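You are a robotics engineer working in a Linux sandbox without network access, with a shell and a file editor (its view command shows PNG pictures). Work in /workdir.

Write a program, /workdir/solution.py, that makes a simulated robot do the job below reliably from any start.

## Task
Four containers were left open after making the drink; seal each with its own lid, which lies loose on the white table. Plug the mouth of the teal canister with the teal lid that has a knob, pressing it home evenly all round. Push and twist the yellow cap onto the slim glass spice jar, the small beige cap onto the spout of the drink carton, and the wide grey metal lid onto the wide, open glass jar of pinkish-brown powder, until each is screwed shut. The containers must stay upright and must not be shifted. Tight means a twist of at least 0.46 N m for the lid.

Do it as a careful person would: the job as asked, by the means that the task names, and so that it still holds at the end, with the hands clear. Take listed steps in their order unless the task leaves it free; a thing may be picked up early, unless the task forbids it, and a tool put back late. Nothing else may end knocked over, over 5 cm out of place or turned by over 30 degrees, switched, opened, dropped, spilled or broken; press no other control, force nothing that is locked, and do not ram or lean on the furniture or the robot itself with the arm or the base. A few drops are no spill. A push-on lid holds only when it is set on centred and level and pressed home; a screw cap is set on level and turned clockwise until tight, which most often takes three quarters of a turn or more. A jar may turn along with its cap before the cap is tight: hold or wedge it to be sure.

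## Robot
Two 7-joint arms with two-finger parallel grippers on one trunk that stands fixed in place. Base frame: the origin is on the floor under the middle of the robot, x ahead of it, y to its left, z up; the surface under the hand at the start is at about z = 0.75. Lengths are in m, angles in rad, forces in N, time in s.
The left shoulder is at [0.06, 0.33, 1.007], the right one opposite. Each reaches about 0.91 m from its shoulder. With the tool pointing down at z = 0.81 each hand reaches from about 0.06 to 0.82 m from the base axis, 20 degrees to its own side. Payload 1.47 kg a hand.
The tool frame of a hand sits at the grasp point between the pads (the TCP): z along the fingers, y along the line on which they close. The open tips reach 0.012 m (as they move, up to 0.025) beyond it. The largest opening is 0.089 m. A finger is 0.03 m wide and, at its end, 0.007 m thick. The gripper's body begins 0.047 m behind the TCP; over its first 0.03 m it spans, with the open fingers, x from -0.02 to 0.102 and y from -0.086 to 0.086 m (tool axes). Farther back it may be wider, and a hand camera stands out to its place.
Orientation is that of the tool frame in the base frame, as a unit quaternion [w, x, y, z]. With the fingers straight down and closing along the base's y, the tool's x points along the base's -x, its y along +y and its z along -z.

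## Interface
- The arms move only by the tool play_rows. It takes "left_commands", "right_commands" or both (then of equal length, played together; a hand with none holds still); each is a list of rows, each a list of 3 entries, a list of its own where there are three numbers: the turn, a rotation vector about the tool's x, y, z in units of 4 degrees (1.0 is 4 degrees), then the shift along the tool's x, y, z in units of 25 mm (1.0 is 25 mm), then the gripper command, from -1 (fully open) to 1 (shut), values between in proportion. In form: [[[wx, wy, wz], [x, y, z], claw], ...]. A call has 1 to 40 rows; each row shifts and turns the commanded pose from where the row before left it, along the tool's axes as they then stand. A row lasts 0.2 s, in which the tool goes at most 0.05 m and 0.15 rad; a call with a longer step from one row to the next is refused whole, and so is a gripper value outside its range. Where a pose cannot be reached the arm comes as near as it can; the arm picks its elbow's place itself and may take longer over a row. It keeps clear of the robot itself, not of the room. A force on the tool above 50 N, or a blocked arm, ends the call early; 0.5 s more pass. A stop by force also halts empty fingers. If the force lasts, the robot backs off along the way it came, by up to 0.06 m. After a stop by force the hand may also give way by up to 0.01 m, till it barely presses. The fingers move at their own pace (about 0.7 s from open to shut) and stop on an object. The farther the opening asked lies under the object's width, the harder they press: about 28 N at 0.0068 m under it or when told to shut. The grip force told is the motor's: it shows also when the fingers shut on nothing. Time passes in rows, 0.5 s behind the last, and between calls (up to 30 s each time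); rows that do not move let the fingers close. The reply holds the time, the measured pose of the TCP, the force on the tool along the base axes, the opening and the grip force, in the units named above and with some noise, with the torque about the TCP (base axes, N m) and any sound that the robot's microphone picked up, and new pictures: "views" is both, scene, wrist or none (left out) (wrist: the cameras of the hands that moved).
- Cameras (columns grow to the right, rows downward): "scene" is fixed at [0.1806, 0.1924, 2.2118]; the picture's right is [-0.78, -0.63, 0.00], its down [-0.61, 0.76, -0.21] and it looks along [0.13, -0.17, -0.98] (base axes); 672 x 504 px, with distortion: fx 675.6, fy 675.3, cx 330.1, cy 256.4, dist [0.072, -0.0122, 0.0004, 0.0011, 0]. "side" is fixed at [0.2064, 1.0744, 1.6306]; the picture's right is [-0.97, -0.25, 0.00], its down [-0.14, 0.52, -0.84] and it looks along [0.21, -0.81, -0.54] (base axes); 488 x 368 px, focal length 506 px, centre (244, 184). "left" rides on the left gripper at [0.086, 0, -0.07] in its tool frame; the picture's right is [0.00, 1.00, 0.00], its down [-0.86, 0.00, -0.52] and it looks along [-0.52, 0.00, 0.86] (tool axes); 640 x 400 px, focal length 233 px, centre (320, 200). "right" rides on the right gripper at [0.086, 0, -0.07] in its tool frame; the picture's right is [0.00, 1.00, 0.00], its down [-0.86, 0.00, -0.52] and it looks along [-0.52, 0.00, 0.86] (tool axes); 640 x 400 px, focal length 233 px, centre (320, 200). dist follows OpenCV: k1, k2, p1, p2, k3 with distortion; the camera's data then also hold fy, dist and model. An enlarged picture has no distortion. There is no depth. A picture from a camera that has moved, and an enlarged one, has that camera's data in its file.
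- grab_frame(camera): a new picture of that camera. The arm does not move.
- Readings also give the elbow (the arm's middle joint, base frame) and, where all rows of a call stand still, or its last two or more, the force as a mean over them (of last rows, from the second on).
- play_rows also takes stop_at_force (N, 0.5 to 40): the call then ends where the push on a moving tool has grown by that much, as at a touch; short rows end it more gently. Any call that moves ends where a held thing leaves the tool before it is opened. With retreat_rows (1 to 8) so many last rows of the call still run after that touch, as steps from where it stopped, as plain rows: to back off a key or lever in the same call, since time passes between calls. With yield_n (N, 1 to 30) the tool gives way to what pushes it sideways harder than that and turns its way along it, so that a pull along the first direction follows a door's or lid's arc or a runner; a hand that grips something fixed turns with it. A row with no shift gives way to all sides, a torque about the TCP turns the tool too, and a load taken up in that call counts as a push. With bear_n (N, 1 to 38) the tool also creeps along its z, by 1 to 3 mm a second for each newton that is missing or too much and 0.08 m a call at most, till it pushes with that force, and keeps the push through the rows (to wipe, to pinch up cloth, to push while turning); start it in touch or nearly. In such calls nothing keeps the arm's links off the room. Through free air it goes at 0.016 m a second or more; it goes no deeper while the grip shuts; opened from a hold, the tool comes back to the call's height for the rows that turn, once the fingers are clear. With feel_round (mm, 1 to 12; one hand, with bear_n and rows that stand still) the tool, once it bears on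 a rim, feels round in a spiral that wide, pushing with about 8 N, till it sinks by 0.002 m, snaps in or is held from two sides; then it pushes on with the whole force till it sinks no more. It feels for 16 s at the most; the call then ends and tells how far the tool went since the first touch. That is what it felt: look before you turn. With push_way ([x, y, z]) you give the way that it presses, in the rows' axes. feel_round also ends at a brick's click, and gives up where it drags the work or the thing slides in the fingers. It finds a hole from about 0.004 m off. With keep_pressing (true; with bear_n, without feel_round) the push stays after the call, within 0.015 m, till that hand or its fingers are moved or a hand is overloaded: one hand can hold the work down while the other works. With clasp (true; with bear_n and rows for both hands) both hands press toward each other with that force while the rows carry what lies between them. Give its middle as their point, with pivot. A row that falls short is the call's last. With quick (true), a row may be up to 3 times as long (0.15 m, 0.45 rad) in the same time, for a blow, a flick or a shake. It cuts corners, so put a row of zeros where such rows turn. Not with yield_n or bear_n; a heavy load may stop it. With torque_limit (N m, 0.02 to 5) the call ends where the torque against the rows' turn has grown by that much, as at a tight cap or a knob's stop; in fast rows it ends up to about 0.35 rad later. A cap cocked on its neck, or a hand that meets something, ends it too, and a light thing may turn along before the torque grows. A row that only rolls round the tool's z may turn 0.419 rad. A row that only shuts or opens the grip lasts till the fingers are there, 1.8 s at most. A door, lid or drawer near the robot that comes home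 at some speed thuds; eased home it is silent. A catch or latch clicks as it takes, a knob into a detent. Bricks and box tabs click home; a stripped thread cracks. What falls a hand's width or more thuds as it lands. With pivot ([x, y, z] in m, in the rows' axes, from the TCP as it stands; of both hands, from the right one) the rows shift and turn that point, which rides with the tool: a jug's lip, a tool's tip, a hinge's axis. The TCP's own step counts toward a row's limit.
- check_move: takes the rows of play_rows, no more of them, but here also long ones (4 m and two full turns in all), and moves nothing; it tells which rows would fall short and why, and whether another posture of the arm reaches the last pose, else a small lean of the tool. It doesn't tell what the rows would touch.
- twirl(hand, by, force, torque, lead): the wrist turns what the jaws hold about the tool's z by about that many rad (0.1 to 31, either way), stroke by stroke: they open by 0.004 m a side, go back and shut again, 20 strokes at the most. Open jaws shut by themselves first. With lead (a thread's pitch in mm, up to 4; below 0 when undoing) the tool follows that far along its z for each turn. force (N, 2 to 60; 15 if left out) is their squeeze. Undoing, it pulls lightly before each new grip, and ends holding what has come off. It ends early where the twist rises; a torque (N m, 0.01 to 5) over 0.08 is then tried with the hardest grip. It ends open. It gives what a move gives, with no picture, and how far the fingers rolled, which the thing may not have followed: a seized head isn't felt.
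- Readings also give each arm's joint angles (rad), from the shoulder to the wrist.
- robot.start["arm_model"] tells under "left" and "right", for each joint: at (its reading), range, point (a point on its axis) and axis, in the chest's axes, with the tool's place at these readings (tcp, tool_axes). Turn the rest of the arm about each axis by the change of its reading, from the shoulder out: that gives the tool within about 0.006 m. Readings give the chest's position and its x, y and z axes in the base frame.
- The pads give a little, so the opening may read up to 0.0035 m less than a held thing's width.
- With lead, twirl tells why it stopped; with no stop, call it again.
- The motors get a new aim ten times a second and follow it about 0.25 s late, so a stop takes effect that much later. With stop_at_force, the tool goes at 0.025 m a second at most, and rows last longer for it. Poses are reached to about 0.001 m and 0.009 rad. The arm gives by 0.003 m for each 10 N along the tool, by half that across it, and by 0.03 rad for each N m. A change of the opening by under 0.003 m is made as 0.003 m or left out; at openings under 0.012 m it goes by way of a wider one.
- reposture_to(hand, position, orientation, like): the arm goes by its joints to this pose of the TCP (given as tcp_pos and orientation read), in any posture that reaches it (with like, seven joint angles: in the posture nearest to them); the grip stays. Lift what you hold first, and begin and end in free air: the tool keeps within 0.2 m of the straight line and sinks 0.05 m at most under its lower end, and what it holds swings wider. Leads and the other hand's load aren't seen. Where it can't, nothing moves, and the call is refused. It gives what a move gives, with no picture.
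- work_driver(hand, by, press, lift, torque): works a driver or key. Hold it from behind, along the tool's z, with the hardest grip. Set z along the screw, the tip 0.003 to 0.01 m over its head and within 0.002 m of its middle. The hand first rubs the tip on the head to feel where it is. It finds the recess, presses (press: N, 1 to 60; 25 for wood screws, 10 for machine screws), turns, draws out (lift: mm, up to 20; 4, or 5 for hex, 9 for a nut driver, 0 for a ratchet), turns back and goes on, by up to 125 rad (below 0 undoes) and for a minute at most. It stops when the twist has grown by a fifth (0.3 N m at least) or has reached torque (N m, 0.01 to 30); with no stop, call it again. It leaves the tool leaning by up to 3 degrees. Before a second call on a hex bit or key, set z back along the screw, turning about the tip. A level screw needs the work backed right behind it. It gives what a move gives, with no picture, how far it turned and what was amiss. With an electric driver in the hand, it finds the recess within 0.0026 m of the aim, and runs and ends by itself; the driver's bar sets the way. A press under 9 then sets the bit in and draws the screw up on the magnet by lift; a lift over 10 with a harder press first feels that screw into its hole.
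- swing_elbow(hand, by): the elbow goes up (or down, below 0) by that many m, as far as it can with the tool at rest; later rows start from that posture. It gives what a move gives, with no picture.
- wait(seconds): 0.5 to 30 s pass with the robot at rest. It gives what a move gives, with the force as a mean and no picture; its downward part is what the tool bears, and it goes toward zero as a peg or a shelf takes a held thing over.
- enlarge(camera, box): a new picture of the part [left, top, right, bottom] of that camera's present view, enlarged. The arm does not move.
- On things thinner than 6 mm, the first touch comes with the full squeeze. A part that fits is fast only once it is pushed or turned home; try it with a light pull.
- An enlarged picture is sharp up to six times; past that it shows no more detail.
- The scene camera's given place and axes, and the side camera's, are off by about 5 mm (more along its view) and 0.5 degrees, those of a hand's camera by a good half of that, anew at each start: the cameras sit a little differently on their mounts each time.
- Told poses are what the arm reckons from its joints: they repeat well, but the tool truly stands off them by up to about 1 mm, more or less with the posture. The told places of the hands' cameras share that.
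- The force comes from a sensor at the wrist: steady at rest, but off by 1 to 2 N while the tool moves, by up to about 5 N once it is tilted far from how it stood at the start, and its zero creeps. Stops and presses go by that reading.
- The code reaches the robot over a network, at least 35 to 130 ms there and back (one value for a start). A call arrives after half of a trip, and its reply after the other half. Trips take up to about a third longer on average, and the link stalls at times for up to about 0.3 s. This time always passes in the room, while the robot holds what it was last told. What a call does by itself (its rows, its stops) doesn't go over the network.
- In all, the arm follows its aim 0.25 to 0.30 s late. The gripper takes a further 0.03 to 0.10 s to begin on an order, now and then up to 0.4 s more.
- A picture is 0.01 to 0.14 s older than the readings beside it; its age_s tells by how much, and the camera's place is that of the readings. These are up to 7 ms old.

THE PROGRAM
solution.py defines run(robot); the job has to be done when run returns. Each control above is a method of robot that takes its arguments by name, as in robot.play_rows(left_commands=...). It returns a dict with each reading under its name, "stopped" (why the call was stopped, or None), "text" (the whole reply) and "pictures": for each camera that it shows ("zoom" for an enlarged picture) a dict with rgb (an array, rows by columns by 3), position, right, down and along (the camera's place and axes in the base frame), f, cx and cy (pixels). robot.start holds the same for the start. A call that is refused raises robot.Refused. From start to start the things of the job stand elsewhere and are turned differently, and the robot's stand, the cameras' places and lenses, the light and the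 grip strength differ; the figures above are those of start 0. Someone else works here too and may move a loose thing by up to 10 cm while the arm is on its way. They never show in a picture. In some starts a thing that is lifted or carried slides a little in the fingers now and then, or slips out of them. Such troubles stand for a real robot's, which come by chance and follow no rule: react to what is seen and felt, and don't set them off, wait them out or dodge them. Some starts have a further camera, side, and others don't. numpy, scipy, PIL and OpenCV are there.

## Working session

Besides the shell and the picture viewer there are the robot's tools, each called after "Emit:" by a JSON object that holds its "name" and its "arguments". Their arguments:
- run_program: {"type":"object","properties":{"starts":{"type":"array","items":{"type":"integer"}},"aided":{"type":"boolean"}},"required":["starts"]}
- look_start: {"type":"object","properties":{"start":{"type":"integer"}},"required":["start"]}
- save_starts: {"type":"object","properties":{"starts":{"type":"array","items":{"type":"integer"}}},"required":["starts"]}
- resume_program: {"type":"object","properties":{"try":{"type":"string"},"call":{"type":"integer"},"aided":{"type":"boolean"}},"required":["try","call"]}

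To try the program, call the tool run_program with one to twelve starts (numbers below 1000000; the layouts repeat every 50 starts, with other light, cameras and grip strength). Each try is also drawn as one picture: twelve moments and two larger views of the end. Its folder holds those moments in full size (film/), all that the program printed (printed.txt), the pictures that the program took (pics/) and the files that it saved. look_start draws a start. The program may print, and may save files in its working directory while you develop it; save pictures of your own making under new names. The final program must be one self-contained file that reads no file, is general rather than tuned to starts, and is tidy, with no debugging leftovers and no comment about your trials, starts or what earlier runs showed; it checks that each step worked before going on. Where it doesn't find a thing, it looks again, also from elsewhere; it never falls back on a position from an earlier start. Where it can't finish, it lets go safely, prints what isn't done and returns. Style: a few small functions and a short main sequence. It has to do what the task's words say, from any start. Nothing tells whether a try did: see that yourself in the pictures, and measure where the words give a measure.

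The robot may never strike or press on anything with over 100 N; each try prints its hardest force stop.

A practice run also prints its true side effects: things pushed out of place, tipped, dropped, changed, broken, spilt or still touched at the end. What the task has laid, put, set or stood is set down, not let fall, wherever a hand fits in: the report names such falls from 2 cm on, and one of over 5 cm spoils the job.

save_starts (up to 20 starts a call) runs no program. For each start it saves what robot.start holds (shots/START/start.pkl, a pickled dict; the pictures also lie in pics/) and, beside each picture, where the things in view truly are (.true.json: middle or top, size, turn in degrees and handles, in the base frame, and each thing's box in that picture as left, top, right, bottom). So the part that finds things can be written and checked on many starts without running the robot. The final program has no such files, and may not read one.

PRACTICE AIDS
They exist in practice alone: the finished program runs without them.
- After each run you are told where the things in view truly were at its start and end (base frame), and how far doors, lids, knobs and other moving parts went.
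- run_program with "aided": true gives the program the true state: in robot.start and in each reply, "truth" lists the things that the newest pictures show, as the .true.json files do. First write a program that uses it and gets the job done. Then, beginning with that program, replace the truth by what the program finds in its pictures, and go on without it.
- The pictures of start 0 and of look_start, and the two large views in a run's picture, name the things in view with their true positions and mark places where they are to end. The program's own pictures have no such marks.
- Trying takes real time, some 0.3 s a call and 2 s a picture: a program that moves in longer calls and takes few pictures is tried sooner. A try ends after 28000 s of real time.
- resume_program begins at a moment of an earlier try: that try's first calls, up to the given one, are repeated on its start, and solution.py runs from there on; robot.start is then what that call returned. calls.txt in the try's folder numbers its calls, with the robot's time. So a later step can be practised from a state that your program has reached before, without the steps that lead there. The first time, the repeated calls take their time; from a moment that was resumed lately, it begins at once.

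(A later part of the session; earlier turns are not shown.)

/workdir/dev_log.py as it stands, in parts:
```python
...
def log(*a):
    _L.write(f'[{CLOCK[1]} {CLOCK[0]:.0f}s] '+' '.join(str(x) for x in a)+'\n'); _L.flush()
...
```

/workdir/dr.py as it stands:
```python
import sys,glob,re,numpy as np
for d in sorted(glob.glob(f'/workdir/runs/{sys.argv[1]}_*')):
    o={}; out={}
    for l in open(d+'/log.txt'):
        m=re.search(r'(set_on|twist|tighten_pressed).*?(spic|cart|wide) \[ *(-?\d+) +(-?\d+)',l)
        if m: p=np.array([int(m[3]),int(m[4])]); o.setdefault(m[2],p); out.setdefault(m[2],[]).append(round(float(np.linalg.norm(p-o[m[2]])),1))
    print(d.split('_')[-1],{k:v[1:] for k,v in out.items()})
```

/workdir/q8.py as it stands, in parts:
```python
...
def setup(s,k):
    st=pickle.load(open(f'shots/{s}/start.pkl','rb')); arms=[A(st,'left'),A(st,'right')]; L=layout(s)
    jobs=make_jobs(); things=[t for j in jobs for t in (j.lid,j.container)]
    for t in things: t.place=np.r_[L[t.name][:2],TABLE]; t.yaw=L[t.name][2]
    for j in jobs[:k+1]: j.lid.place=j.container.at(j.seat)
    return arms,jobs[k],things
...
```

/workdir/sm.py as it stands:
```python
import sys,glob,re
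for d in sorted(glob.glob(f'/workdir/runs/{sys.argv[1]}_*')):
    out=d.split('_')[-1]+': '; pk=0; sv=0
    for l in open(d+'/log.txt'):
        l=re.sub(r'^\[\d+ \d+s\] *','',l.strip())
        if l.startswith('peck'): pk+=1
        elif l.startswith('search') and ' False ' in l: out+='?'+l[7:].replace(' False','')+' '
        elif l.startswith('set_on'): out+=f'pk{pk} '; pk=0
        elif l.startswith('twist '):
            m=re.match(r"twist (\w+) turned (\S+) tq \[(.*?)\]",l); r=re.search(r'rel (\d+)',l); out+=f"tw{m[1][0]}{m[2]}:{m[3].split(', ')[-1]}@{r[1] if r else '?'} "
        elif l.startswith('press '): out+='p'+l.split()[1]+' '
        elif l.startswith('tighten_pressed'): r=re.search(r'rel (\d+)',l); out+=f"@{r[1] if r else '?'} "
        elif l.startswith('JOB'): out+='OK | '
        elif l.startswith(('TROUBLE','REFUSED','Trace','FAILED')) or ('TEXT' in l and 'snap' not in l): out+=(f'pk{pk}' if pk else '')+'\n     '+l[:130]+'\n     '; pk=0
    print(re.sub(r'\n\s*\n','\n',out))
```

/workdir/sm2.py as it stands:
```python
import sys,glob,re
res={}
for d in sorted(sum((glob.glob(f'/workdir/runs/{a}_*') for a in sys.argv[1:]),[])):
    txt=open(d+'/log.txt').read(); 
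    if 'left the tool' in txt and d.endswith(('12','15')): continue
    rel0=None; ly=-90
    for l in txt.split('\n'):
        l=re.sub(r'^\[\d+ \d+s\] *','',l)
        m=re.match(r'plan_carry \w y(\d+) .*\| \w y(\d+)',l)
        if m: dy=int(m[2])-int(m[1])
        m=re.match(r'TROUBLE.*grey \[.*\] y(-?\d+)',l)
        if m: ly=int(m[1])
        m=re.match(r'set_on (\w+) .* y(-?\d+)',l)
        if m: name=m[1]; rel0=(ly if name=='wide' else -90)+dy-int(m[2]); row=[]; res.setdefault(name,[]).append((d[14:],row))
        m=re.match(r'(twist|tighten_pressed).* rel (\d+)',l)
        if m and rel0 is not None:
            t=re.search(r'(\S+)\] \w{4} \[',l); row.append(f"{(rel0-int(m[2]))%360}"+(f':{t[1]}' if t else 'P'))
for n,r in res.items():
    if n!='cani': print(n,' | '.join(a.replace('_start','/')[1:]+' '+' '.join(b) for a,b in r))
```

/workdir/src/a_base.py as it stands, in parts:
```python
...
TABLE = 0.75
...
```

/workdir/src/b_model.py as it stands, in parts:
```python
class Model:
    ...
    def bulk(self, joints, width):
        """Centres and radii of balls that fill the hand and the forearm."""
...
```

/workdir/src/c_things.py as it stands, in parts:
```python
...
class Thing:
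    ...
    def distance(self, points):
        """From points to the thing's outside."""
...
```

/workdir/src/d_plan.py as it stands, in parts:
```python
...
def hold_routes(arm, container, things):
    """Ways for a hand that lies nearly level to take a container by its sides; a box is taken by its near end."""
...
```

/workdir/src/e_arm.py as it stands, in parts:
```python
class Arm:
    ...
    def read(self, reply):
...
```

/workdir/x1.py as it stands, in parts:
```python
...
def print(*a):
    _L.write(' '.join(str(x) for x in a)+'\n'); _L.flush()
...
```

```bash
cd /workdir
python sm.py 048 | cut -c1-330 | awk '!s[$0]++' | head -90
```

```text
start0: pk1 p-0.01 OK | pk8 twF4.6:0.03@42 twT5.6:0.59@344 OK | pk16 twT4.6:0.19@172 twT5.1:0.67@156 OK | pk2 twF4.6:0.07@33 p0.34 p0.37 p0.44 @23 OK | 
start1: ?grey lid 0.16 [  3. -17.] ?grey lid 0.16 [  3. -17.] pk1 p0.00 OK | pk2 twF4.6:0.11@161 twT5.0:0.58@145 OK | pk2 twT5.0:0.2@313 twT5.5:0.56@299 OK | pk8 twT4.6:0.17@217 p0.57 p0.48 @206 OK | 
start10: pk7 p0.01 OK | pk62
     TROUBLE yellow cap False the yellow cap does not go onto the spice jar
     ?yellow cap 0.06 [ 30. -66.] pk60 twF4.6:0.01@189 twT5.7:0.59@132 OK | pk10 twT3.9:0.11@217 twT4.9:0.55@168 OK | 
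     TEXT: reposture_to ['heard: thud', 'stopped (left hand): the held thing left the tool; the commanded pose is now the measured one'
     TROUBLE grey lid False the left arm was stopped on its way (stopped (left hand): the held thing left the tool; the commanded pose 
     pk3 twF4.6:-0.01@230 p0.42 p0.42 @213 OK | 
start12: 
     TEXT: play_rows ['heard: thud', 'stopped in row 11 (left hand): the held thing left the tool; the commanded pose is now the measur
     TROUBLE teal lid False the left hand did not get where it was sent (stopped in row 11 (left hand): the held thing left the tool; t
     ?teal lid 0.00 [-455. -814.] ?teal lid 0.00 [-457. -814.] ?teal lid 0.00 [-458. -813.] 
     TROUBLE teal lid False the teal lid is not to be seen
     ?teal lid 0.00 [-460. -813.] ?teal lid 0.00 [-462. -812.] ?teal lid 0.00 [-463. -812.] 
     ?teal lid 0.00 [-465. -811.] ?teal lid 0.00 [-467. -811.] ?teal lid 0.00 [-468. -811.] 
     ?teal lid 0.00 [-470. -810.] ?teal lid 0.00 [-472. -810.] ?teal lid 0.00 [-473. -809.] 
     ?teal lid 0.00 [-475. -809.] ?teal lid 0.00 [-477. -808.] ?teal lid 0.00 [-478. -808.] 
     ?teal lid 0.00 [-480. -807.] ?teal lid 0.00 [-482. -807.] ?teal lid 0.00 [-483. -806.] pk3 twF4.6:0.03@157 twT5.1:0.6@130 OK | pk8 twT4.4:0.12@71 twT4.9:0.61@52 OK | 
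     TROUBLE grey lid False the hand met something on its way down to the grey lid
     ?teal lid 0.00 [-506. -800.] ?teal lid 0.00 [-507. -800.] ?teal lid 0.00 [-508. -800.] 
     ?teal lid 0.00 [-511. -799.] ?teal lid 0.00 [-511. -799.] ?teal lid 0.00 [-511. -799.] 
     ?teal lid 0.00 [-510. -798.] ?teal lid 0.00 [-510. -798.] ?teal lid 0.00 [-510. -798.] pk5 twF4.6:0.04@199 p-0.01 p0.14 p0.25 p0.18 p0.44 p0.33 @181 OK | 
start13: pk1 p-0.01 OK | 
     REFUSED reposture_to it found no way there; nothing moved
     pk26 twF4.6:0.02@297 twT4.9:0.64@285 OK | pk3 twT4.4:0.13@264 twT4.8:0.55@245 OK | pk8 twF4.6:0.05@172 p0.23 p0.28 p0.29 p0.14 p0.15 p0.48 @155 OK | 
start14: ?wide jar 0.11 [ 4. -1.] pk11 p-0.01 OK | pk2 twF4.6:0.05@121 twT5.0:0.7@104 OK | pk2 twT5.2:0.13@324 twT5.5:0.67@314 OK | pk2 twF4.6:0.03@300 p0.36 p0.39 @287 OK | 
start15: pk1 p0.02 OK | pk62
     TROUBLE yellow cap False the left arm was stopped on its way (stopped (left hand): the held thing left the tool; the commanded pos
     ?yellow cap 0.00 [-469. -646.] pk62
     ?yellow cap 0.00 [-468. -645.] pk62
     TEXT: play_rows ['stopped in row 4 (left hand): the held thing left the tool; the commanded pose is now the measured one']
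     TROUBLE yellow cap False the left hand did not get where it was sent (stopped in row 4 (left hand): the held thing left the tool; 
     ?yellow cap 0.00 [-427. -660.] pk62
     ?yellow cap 0.00 [-419. -661.] pk62
     ?yellow cap 0.00 [-416. -662.] pk4 twT4.4:0.13@169 twT4.8:0.55@148 OK | pk2 twF4.6:0.04@133 p-0.19 p-0.28 p0.23 p0.25 p0.07 p0.26 @96 
     TEXT: play_rows ['the right forearm leant on something, up to 39 N', 'hardest press of base, trunk or arm so far: 33 N', 'stops so
     TEXT: play_rows ['the right forearm leant on something, up to 15 N']
     TEXT: play_rows ['the right forearm leant on something, up to 14 N']
     TROUBLE grey lid False the right hand did not get where it was sent (stopped in row 4 (right hand): the arm was blocked (forearm o
     ?yellow cap 0.00 [-416. -662.] ?grey lid 0.16 [-161.  -29.] ?wide jar 0.10 [ 4. 10.] twF4.6:0.19@96 p0.27 p0.16 p0.05 p-0.08 p0.25 p0.28 @96 twT4.9:0.88@85 OK | 
start16: pk3 p-0.02 OK | pk2 twF4.6:0.05@143 twT5.1:0.63@127 OK | pk44 twT4.6:0.21@46 twT5.1:0.58@26 OK | pk2 twT4.6:0.14@75 p0.34 p0.36 p0.36 @66 OK | 
start26: pk1 p0.03 OK | pk3 twF4.6:0.05@194 p0.18 p0.10 p0.05 p0.10 p0.04 p0.08 p0.07 p0.02 p0.07 p0.17 p0.16 p0.17 @187 
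     TROUBLE yellow cap False the yellow cap is on, but did not prove to be tight
     pk2 twT3.7:0.13@85 twT4.9:0.54@25 OK | pk2 twF4.6:0.04@149 p-0.03 p0.01 p0.25 p0.31 p0.27 p0.33 @109 
     TROUBLE grey lid False the grey lid is on, but did not prove to be tight
     
start29: ?canister 0.03 [351.  31.] pk1 p0.01 OK | pk2 twF4.6:0.03@290 twT4.9:0.56@278 OK | pk10 twT4.5:0.15@122 twT5.4:0.61@103 OK | 
     TEXT: play_rows ['stopped in row 6 (left hand): the held thing left the tool; the commanded pose is now the measured one']
     TROUBLE grey lid False the left hand did not get where it was sent (stopped in row 6 (left hand): the held thing left the tool; th
     ?wide jar 0.10 [ 0. -2.] 
     TEXT: play_rows ['heard: thud', 'stopped in row 13 (left hand): the held thing left the tool; the commanded pose is now the measur
     TROUBLE grey lid False the left hand did not get where it was sent (stopped in row 13 (left hand): the held thing left the tool; t
     TROUBLE grey lid False the left arm finds no way
     ?wide jar 0.09 [ 0. -2.] 
     pk8
     TEXT: play_rows ['left hand out of reach, approached as far as the arm can: row 1 (row 1: the arm is stretched; short by 0.009 m a
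     TEXT: play_rows ['left hand out of reach, approached as far as the arm can: row 1 (row 1: the arm is stretched; short by 0.01 m an
     TEXT: play_rows ['left hand out of reach, approached as far as the arm can: row 1 (row 1: the arm is stretched; short by 0.008 m a
     pk40
     TEXT: play_rows ['left hand out of reach, approached as far as the arm can: row 1 (row 1: the arm is stretched; short by 0.004 m a
     pk14
     TEXT: play_rows ['heard: thud']
     ?grey lid 0.08 [234.  30.] 
     TEXT: play_rows ['left hand out of reach, approached as far as the arm can: row 1 (row 1: the arm is stretched; short by 0.007 m a
     TEXT: play_rows ['left hand out of reach, approached as far as the arm can: row 1 (row 1: the arm is stretched; short by 0.005 m a
     pk28
     TEXT: play_rows ['left hand out of reach, approached as far as the arm can: row 1 (row 1: the arm is stretched; short by 0.003 m a
     pk1
     TEXT: play_rows ['heard: thud, thud']
     TEXT: reposture_to ['heard: thud, thud']
     ?grey lid 0.12 [-112.  210.] ?wide jar 0.08 [ 0. -1.] ?grey lid 0.05 [233.  39.] ?grey lid 0.13 [-115.  213.] ?wide jar 0.11 [ 0. -1.] ?grey lid 0.06 [230.  36.] ?wide jar 0.13 [ 0. -1.] ?grey lid 0.07 [236.  33.] 
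     FAILED locate (array([-0.0025, -0.0022]), np.float64(0.16398846987066762))
     TROUBLE grey lid False the grey lid is not where it was seen before
start7: pk1 p-0.04 OK | pk2 twF4.6:0.06@264 twT4.9:0.57@251 OK | pk2 twT4.6:0.13@100 twF5.1:0.17@82 
     TROUBLE beige cap False the beige cap is on, but did not prove to be tight
     pk2 twF4.6:0.06@331 p0.09 p0.32 p0.30 p0.39 p0.27 @318 OK | 
start9: pk1 p0.01 OK | pk28 twF4.6:0.08@154 p0.13 p0.13 p0.16 p0.15 p0.08 p0.12 @148 
     pk2 twT3.6:0.15@89 twF4.1:0.08@59 
     pk3 twF4.6:0.02@4 p0.35 p0.48 @343 OK | 
```

```bash
cd /workdir; cat > pk.py <<'E'
import sys,glob,re
for a in sys.argv[1:]:
  for d in sorted(glob.glob(f'/workdir/runs/{a}')):
    seg=[];n=0
    for l in open(d+'/log.txt'):
        l=re.sub(r'^\[\d+ \d+s\] *','',l.strip())
        if l.startswith('plan_carry'): seg=[l[11:]];n=0;P=[]
        elif l.startswith('peck'): n+=1; P.append(float(l.split()[1]))
        if not seg: continue
        def flush():
            global P
            if P: seg.append('pk'+' '.join(f'{p:.0f}' for p in (P if len(P)<6 else P[:3]))+('' if len(P)<6 else f'..{min(P[1:]):.0f}-{max(P[1:]):.0f}..{P[-1]:.0f}({len(P)})')); P=[]
        if l.startswith('locate'): flush(); seg.append(re.sub(r'locate (\w{4})[a-z ]*',r'\1',re.sub(r' +',' ',l)))
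        elif l.startswith('in_hand'): seg.append(re.sub(r' +',' ',l[7:]))
        elif l.startswith(('set_on','TROUBLE')):
            flush()
            if n>7: print(d.split('_')[-1],' | '.join(seg),l[:7])
            seg=[]
E
python pk.py '048_start10' '048_start16' 048_start13 048_start9 048_start0 048_start14 048_start1| cut -c1-520; python pk.py 048_start15 | head -2 | cut -c1-600
```

```text
start10 l y310 l0.8 s0.0 0.7 | l y80 l0.8 s1.4 1.3 | yell[-1. 1.1] 0.60 | yell[ 0.2 -0.3] 0.55 | spic[-0.2 -0.1] 0.56 |  [-0.4 -0.5 0.9] 0.58 err [1.4 2.7 1.3] tilt 1 | pk21 14 14..14-14..14(8) | spic[ 0.6 -0.9] 0.58 |  [0.1 0.8 0.4] 0.58 err [1.6 2.4 0. ] tilt 1 | pk20 14 14..14-15..14(20) | spic[ 0.6 -0.7] 0.56 |  [ 1.2 -0.2 0. ] 0.59 err [ 1.1 2.7 -0.2] tilt 2 | pk20 14 14..10-14..11(34) TROUBLE
start10 l y310 l0.8 s0.0 0.6 | l y70 l0.8 s1.4 1.3 | yell[-1.6 1. ] 0.59 | yell[-0.4 -0. ] 0.58 | spic[ 0.5 -1.1] 0.56 |  [-2.6 -0.2 0.2] 0.55 err [1.1 2. 0.7] tilt 0 | pk21 14 14..14-14..14(8) | spic[ 0.9 -0.4] 0.57 |  [-0.5 0.7 0.7] 0.57 err [1.7 3.1 0.1] tilt 3 | pk20 16 16..15-16..15(20) | spic[-0.2 -0.7] 0.55 |  [-0.2 -0.5 0. ] 0.56 err [1.5 2.9 0.1] tilt 5 | pk21 14 14..2-14..2(32) set_on 
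start10 r y140 l0.8 s0.0 0.5 | r y130 l0.8 s1.4 1.3 | beig[-3.1 1.1] 0.40 | beig[-3.2 0.5] 0.32 | cart[-1.7 0.6] 0.67 |  [-1.1 -0.1 0. ] 0.63 err [-2.3 2.6 0.4] tilt 0 | pk14 8 8..7-8..8(8) | cart[-2.5 0.1] 0.68 |  [ 1. -0.6 -0.1] 0.63 err [-2.9 1.8 0.1] tilt 0 | pk13 3 set_on 
start16 r y110 l0.95 s0.0 0.4 | r y150 l0.95 s1.4 1.2 | beig[ 1.6 -2.9] 0.43 | beig[ 1.3 -2.3] 0.32 | cart[ 4. -2.7] 0.65 |  [-0.2 0.3 -0.7] 0.60 err [ 1.4 -1. 0.1] tilt 1 | pk13 8 7..7-8..7(8) | cart[ 3.5 -2.1] 0.65 |  [ 0.5 -0.1 0.4] 0.62 err [ 1.2 -0.9 0.4] tilt 3 | pk14 9 8..8-9..8(20) | cart[ 3.7 -2.4] 0.65 |  [-0. 0.2 0. ] 0.64 err [ 1.7 -0.8 0.1] tilt 2 | pk14 8 8..3-8..3(16) set_on 
start13 l y260 l0.8 s0.0 0.7 | l y70 l0.8 s1.4 1.3 | yell[-0.4 -1. ] 0.58 | yell[-0.2 -1.8] 0.61 | spic[-0.8 -0.5] 0.52 |  [ 2. -0.8 0.1] 0.63 err [0.1 1.3 0.5] tilt 0 | pk20 14 14..14-14..14(8) | spic[-0.8 -0.7] 0.53 |  [-0.1 -0.3 0. ] 0.61 err [0.1 1.7 0.4] tilt 0 | pk20 14 14..2-14..2(18) set_on 
start13 l y320 l0.35 s0.0 0.9 | l y0 l0.35 s1.4 1.4 | grey[-1. 0.3] 0.43 | grey[ 0.4 -0.3] 0.43 | wide[-1.3 0.1] 0.51 |  [ 0.6 -0.7 -2.6] 0.53 err [-0.9 1. -2.5] tilt 0 | pk15 11 12..3-12..3(8) set_on 
start9 l y310 l0.6 s0.0 0.8 | l y40 l0.6 s1.4 1.2 | yell[-0.9 0.2] 0.58 | yell[-0.7 -1.3] 0.58 | spic[-2.6 -0.3] 0.66 |  [-1. -1.1 -2.6] 0.58 err [ 0.7 1. -0.7] tilt 0 | pk17 14 14..14-14..14(8) | spic[-0.5 -0.3] 0.64 |  [-0.5 1.6 -1.2] 0.60 err [ 1.3 1.6 -0.2] tilt 0 | pk19 14 14..2-14..2(20) set_on 
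start0 l y340 l0 s0.0 1.0 | l y110 l0 s1.4 1.6 | yell[-0.5 0.8] 0.58 | yell[-0.6 0.2] 0.63 | spic[-1.4 1.3] 0.64 |  [-4. 0.5 -1.8] 0.56 err [ 0. 1.6 -0.8] tilt 0 | pk18 14 14..2-14..2(8) set_on 
start0 r y10 l0 s0.0 0.9 | r y50 l0 s1.4 1.6 | beig[-0.8 -0.3] 0.39 | beig[1. 0.] 0.46 | cart[-0.8 0.1] 0.73 |  [-0.9 -1.3 -3.3] 0.51 err [-2.2 -0.1 -3.4] tilt 0 | pk10 7 7..7-8..7(8) | cart[-0.8 0.3] 0.73 |  [ 0. -0.4 -3.5] 0.51 err [-2.4 0.2 -3.4] tilt 0 | pk10 7 7..3-8..3(8) set_on 
start14 l y340 l0 s0.0 1.0 | l y300 l0 s0.0 1.0 | teal[-0.3 0.5] 0.59 | teal[ 0.7 -0.2] 0.52 | cani[-0.1 1.3] 0.47 |  [-0.3 1.6 0. ] 0.19 err [-2.1 -2.8 -0.1] tilt 5 | pk18 17 17..16-17..16(7) | cani[-0.8 0.5] 0.49 |  [ 1.3 -1. -0.8] 0.26 err [-1.2 0.9 -2.1] tilt 3 | pk14 14 14 -0 set_on 
start1 l y0 l0.35 s0.0 0.9 | l y0 l0.35 s1.4 1.4 | grey[-0.5 -0.5] 0.52 | grey[ 0.4 -0.4] 0.48 | wide[-0.4 -0.4] 0.52 |  [-0.1 0.1 -1.8] 0.54 err [-0.4 0.1 -1.7] tilt 0 | pk16 11 10..2-11..2(8) set_on 
start15 l y330 l0.8 s0.0 0.7 | l y20 l0.8 s1.4 1.3 | yell[ 0.1 -0. ] 0.63 | yell[ 1.2 -0.5] 0.57 | spic[-0.9 -1.4] 0.54 |  [0.6 0. 2.3] 0.55 err [ 1.9 -0.1 1.3] tilt 2 | pk23 14 14..14-14..14(8) | spic[-0.7 -1.5] 0.55 |  [-0.4 0.3 1.2] 0.59 err [2. 0.1 1.8] tilt 3 | pk20 15 15..15-16..16(20) | spic[-0.9 -1.7] 0.56 |  [-0. 0.1 0.9] 0.58 err [1.6 0.4 0.8] tilt 7 | pk23 14 14..13-14..14(34) TROUBLE
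start15 l y340 l0.6 s0.0 0.8 | l y20 l0.6 s1.2 1.2 | yell[ 0.9 -0.1] 0.61 | yell[-0.3 0.3] 0.65 | spic[ 0.1 -1.9] 0.60 |  [1.1 1.2 0. ] 0.60 err [-0.3 -1.5 -0.3] tilt 176 | pk20 14 16..14-16..16(8) | spic[ 0. -1.5] 0.59 |  [-0.4 -1. 2.4] 0.54 err [ 0.6 -0.2 1.6] tilt 172 | pk24 14 14..14-14..14(20) | spic[ 0.2 -1.6] 0.59 |  [ 1.3 -0.4 0. ] 0.57 err [-1.5 -0.6 -2.4] tilt 172 | pk19 15 15..14-15..15(34) TROUBLE
```

```bash
cd /workdir
python sm2.py 048 | cut -c1-420; python dr.py 048 | tr -d "'" | tr '\n' ' '; echo; grep -h "plan_teamwork\|leant" runs/048_start15/log.txt | cut -c1-200; grep -h "plan_teamwork" runs/048_start7/log.txt;  awk '/JOB yellow/{f=1} f' runs/048_start7/log.txt | grep "twist " | head -2 | cut -c1-120;  grep "twist " runs/048_start9/log.txt | sed -n 3p | cut -c1-120
```

```text
spic 48/0 201:0.03 259:0.59 | 48/1 242:0.11 258:0.58 | 48/10 210:0.01 267:0.59 | 48/13 244:0.02 256:[0.64 | 48/14 241:0.05 258:0.7 | 48/16 243:0.05 259:0.63 | 48/26 243:0.05 250P | 48/29 243:0.03 255:0.56 | 48/7 243:0.06 256:[0.57 | 48/9 245:0.08 251P
cart 48/0 255:0.19 271:0.67 | 48/1 256:0.2 270:0.56 | 48/10 220:0.11 269:0.55 | 48/13 251:0.13 270:0.55 | 48/14 260:0.13 270:0.67 | 48/16 254:0.21 274:0.58 | 48/26 209:0.13 269:0.54 | 48/29 250:0.15 269:0.61 | 48/7 252:0.13 270:0.17 | 48/9 204:0.15 234:0.08
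wide 48/0 248:0.07 258P | 48/1 252:0.17 263P | 48/10 270:-0.01 287P | 48/13 240:0.05 257P | 48/14 239:0.03 252P | 48/16 248:0.14 257P | 48/26 217:0.04 257P | 48/7 243:0.06 256P | 48/9 236:0.02 257P
start0 {spic: [13.0, 14.0], cart: [4.5, 4.1], wide: [1.4, 2.2]} start1 {spic: [3.0, 1.4], cart: [4.1, 6.1], wide: [0.0, 3.2]} start10 {spic: [11.2, 11.4], cart: [1.4, 1.4], wide: [4.1, 1.4]} start12 {spic: [5.0, 4.1], cart: [0.0, 1.4], wide: [4.0, 5.8]} start13 {spic: [3.2, 2.2], cart: [1.0, 3.2], wide: [1.0, 1.4]} start14 {spic: [0.0, 2.2], cart: [2.8, 3.0], wide: [2.2, 2.0]} start15 {cart: [0.0, 0.0], wide: [3.2, 1.4, 2.0, 1.0, 1.4]} start16 {spic: [1.0, 2.2], cart: [4.1, 3.0], wide: [1.0, 2.2]} start26 {spic: [2.2, 1.0], cart: [2.2, 2.2], wide: [1.4, 1.4]} start29 {spic: [3.6, 3.2], cart: [2.2, 2.8]} start7 {spic: [3.2, 3.0], cart: [1.0, 1.4], wide: [4.5, 1.4]} start9 {spic: [2.2, 3.6], cart: [1.0, 1.0], wide: [1.0, 2.0]} 
[1706 2039s] plan_teamwork l y284 l1.1 s0.0 0.4 | r y290 l0 s0.6 1.2
[1869 2315s] plan_teamwork r y80 l1.25 s0.0 -0.4 | l y290 l0.6 s0.6 1.0
[1874 2326s]    TEXT: play_rows ['the right forearm leant on something, up to 39 N', 'hardest press of base, trunk or arm so far: 33 N', 'stops so far: 1', 'stopped in row 4 (right hand): the arm was 
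[1875 2326s]    TEXT: play_rows ['the right forearm leant on something, up to 15 N']
[1876 2329s]    TEXT: play_rows ['the right forearm leant on something, up to 14 N']
[1976 2510s] plan_teamwork l y-90 l1.4 s0.0 -0.3 | r y70 l0.95 s0.4 0.8
[115 173s] plan_teamwork l y-130 l1.25 s0.0 -0.1 | r y70 l0.6 s0.6 1.0
[211 316s] plan_teamwork None
[205 310s] twist True turned 4.6 tq [0.03, -0.01, 0.03, 0.06, 0.13] cart [ 367 -197  851] y-158 t0 beig [ 367 -197  951]
[228 337s] twist False turned 5.1 tq [0.06, 0.13, 0.2, 0.25, 0.17] cart [ 367 -198  851] y-168 t0 beig [ 367 -198  951] 
[354 549s] twist False turned 4.1 tq [0.24, 0.15, 0.15, 0.06, 0.08] cart [ 800 -285  851] y-33 t0 beig [ 800 -285  951] 
```

```bash
cd /workdir; cat > q9.py <<'E'
__name__='x'
exec(open('q8.py').read())
arms,job,things=setup(15,3)
for r in hold_routes(arms[1],job.container,things):
    if abs(np.degrees(r.yaw)-80)<1 and r.lean==1.25:
        c,rad=arms[1].model.bulk(r.joints,.089)
        print(r.poses[0][0].round(3),r.joints[0].round(2),round(r.score,2),{t.name[:4]:(round(float((t.distance(c)-rad).min()),3),*map(int,np.unravel_index((t.distance(c)-rad).argmin(),c.shape[:2]))) for t in things[1::2]},(c[0,-7:,2]-rad[-7:]-TABLE).round(3))
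        print(c[0,-7:].round(2).tolist())
E
python q9.py | head -4; ls runs/048_start15/film; grep -A3 "^1870 " runs/048_start15/calls.txt; grep "^187[4-7] " runs/048_start15/calls.txt
```

```text
[0.727 0.147 0.807] [ 0.03  1.49  1.02  0.97  0.46  0.48 -1.81] -0.33 {'cani': (0.082, 0, 20), 'spic': (0.044, 0, 6), 'cart': (0.015, 0, 18), 'wide': (0.01, 1, 6)} [0.174 0.154 0.143 0.085 0.168 0.062 0.145]
[[0.35, -0.28, 1.0], [0.42, -0.22, 0.98], [0.48, -0.17, 0.95], [0.54, -0.12, 0.88], [0.57, -0.1, 0.97], [0.6, -0.08, 0.86], [0.63, -0.05, 0.94]]
[0.727 0.147 0.807] [ 0.03  1.49  1.02  0.97  0.46  0.48 -1.81] -0.33 {'cani': (0.082, 0, 20), 'spic': (0.044, 0, 6), 'cart': (0.015, 0, 18), 'wide': (0.01, 1, 6)} [0.174 0.154 0.143 0.085 0.168 0.062 0.145]
[[0.35, -0.28, 1.0], [0.42, -0.22, 0.98], [0.48, -0.17, 0.95], [0.54, -0.12, 0.88], [0.57, -0.1, 0.97], [0.6, -0.08, 0.86], [0.63, -0.05, 0.94]]
00_0s.png
01_81s.png
02_130s.png
03_252s.png
04_477s.png
05_654s.png
06_892s.png
07_1107s.png
08_1509s.png
09_2057s.png
10_2284s.png
11_2561s.png
1870 2318.0 s play_rows
1871 2321.3 s reposture_to
1872 2324.3 s play_rows
1873 2324.3 s enlarge
1874 2325.6 s play_rows
1875 2326.4 s play_rows
1876 2329.2 s play_rows
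1877 2333.0 s reposture_to
```

```bash
cd /workdir; grep "forearm o" runs/048_start15/log.txt | cut -c1-420 | tail -1; grep -B3 -A0 "^\[1874" runs/048_start15/log.txt | cut -c1-100; P=runs/048_start15/pics; ls $P | grep zoom.png | sort -n | tr '\n' ' ' | cut -c1-700; grep -n "in_hand" runs/048_start15/log.txt | sed -n 5,6p | cut -c1-100
```

```text
[1877 2333s] TROUBLE grey lid False the right hand did not get where it was sent (stopped in row 4 (right hand): the arm was blocked (forearm on something outside); the commanded pose is now the measured one)
[1866 2306s] tighten_pressed False wide [728 154 801] y166 t0 grey [728 154 849] y-98 t0 rel 96.0
[1869 2315s] plan_teamwork r y80 l1.25 s0.0 -0.4 | l y290 l0.6 s0.6 1.0
[1873 2324s]    locate grey lid [ 0.5 -0.6] 0.53
[1874 2326s]    TEXT: play_rows ['the right forearm leant on something, up to 39 N', 'hardest press 
003_zoom.png 012_zoom.png 021_zoom.png 024_zoom.png 035_zoom.png 036_zoom.png 047_zoom.png 077_zoom.png 079_zoom.png 091_zoom.png 092_zoom.png 129_zoom.png 130_zoom.png 214_zoom.png 215_zoom.png 372_zoom.png 374_zoom.png 384_zoom.png 385_zoom.png 418_zoom.png 419_zoom.png 492_zoom.png 493_zoom.png 643_zoom.png 645_zoom.png 654_zoom.png 655_zoom.png 685_zoom.png 686_zoom.png 762_zoom.png 763_zoom.png 901_zoom.png 903_zoom.png 911_zoom.png 912_zoom.png 948_zoom.png 949_zoom.png 1024_zoom.png 1025_zoom.png 1174_zoom.png 1176_zoom.png 1185_zoom.png 1186_zoom.png 1216_zoom.png 1217_zoom.png 1296_zoom.png 1297_zoom.png 1440_zoom.png 1442_zoom.png 1451_zoom.png 1452_zoom.png 1487_zoom.png 1488_zoom
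111:[344 419s]    in_hand [1.1 1.2 0. ] 0.60 err [-0.3 -1.5 -0.3] tilt 176
121:[376 453s]    in_hand [-0.4 -1.   2.4] 0.54 err [ 0.6 -0.2  1.6] tilt 172
```

```bash
cd /workdir; awk '/JOB beige/{f=1} f' runs/048_start29/log.txt | grep -v "search\|calibrate" | awk '/peck/{printf "%.0f ", $NF; next} {print}' | sed -E 's/^\[([0-9]+) [0-9]+s\] */\1 /' | cut -c1-215 | head -44
```

```text
314 JOB beige cap True 
314 plan_carry l y340 l0.95 s0.0 0.7 | l y10 l0.95 s0.6 0.6
318 locate grey lid [-2.8  0.9] 0.45
320 locate grey lid [0.4 0.3] 0.45
326 TEXT: play_rows ['stopped in row 6 (left hand): the held thing left the tool; the commanded pose is now the measured one']
326 TROUBLE grey lid False the left hand did not get where it was sent (stopped in row 6 (left hand): the held thing left the tool; the commanded pose is now the measured one)
350 plan_carry l y340 l0.95 s0.0 0.7 | l y10 l0.95 s0.6 0.6
354 locate grey lid [-2.3  0.7] 0.43
356 locate grey lid [0.4 0.1] 0.44
361 TEXT: play_rows ['heard: thud', 'stopped in row 13 (left hand): the held thing left the tool; the commanded pose is now the measured one']
361 TROUBLE grey lid False the left hand did not get where it was sent (stopped in row 13 (left hand): the held thing left the tool; the commanded pose is now the measured one)
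373 plan_carry l y260 l0.95 s0.0 0.7 | l y10 l0.95 s0.6 0.6
377 locate grey lid [-0.1  2.1] 0.46
379 locate grey lid [ 1.  -1.4] 0.40
386 REFUSED reposture_to it found no way there; nothing moved
390 REFUSED reposture_to it found no way there; nothing moved
398 TROUBLE grey lid False the left arm finds no way
422 plan_carry l y260 l0.95 s0.0 0.7 | l y30 l0.95 s1.0 0.2
426 locate grey lid [0.5 1.9] 0.47
428 locate grey lid [ 0.  -0.1] 0.40
435 REFUSED reposture_to it found no way there; nothing moved
441 locate wide jar [ 0.4 -0.6] 0.37
442 in_hand [-0.5  1.3 -0.7] 0.46 err [ 0.6  0.1 -0.9] tilt 178
18 12 12 12 12 12 11 11 [469 749s]    locate wide jar [-0.2 -1.4] 0.37
470 in_hand [0.9 0.8 0. ] 0.46 err [ 0.3 -0.6 -0.4] tilt 179
472 TEXT: play_rows ['left hand out of reach, approached as far as the arm can: row 1 (row 1: the arm is stretched; short by 0.009 m and 0.0 rad)']
473 TEXT: play_rows ['left hand out of reach, approached as far as the arm can: row 1 (row 1: the arm is stretched; short by 0.01 m and 0.0 rad)']
474 TEXT: play_rows ['left hand out of reach, approached as far as the arm can: row 1 (row 1: the arm is stretched; short by 0.008 m and 0.0 rad)']
17 11 12 11 12 12 13 13 14 13 13 13 13 13 13 13 13 13 13 13 [547 841s]    locate wide jar [0.3 0.2] 0.38
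548 in_hand [-0.5 -0.7 -0.2] 0.46 err [ 1.1 -0.1 -0.8] tilt 176
18 12 12 12 12 12 12 12 12 12 11 12 12 11 11 11 11 12 11 11 [628 941s]    TEXT: play_rows ['left hand out of reach, approached as far as the arm can: row 1 (row 1: the arm is stretched; short by 0.004 m and 0.0 rad)
11 11 11 11 11 11 11 11 11 11 10 10 10 10 [681 1006s] REFUSED reposture_to it found no way there; nothing moved
684 REFUSED reposture_to it found no way there; nothing moved
685 REFUSED reposture_to it found no way there; nothing moved
685 TROUBLE grey lid False the left arm finds no way
686 TEXT: play_rows ['heard: thud']
697 plan_carry l y230 l0.95 s0.0 0.7 | l y30 l0.95 s1.0 0.2
701 locate grey lid [-227.9 -160.6] 0.42
703 locate grey lid [-229.1 -161.8] 0.39
709 REFUSED reposture_to it found no way there; nothing moved
715 locate wide jar [-1.5 -0.7] 0.35
716 in_hand [ 1.3  1.3 -1.7] 0.45 err [ 0.7  0.6 -1.5] tilt 172
18 12 13 12 12 12 12 12 [750 1103s]    locate wide jar [ 0.5 -0.2] 0.38
751 in_hand [-1.  -0.3  1.7] 0.47 err [ 0.8  0.9 -1. ] tilt 173
```

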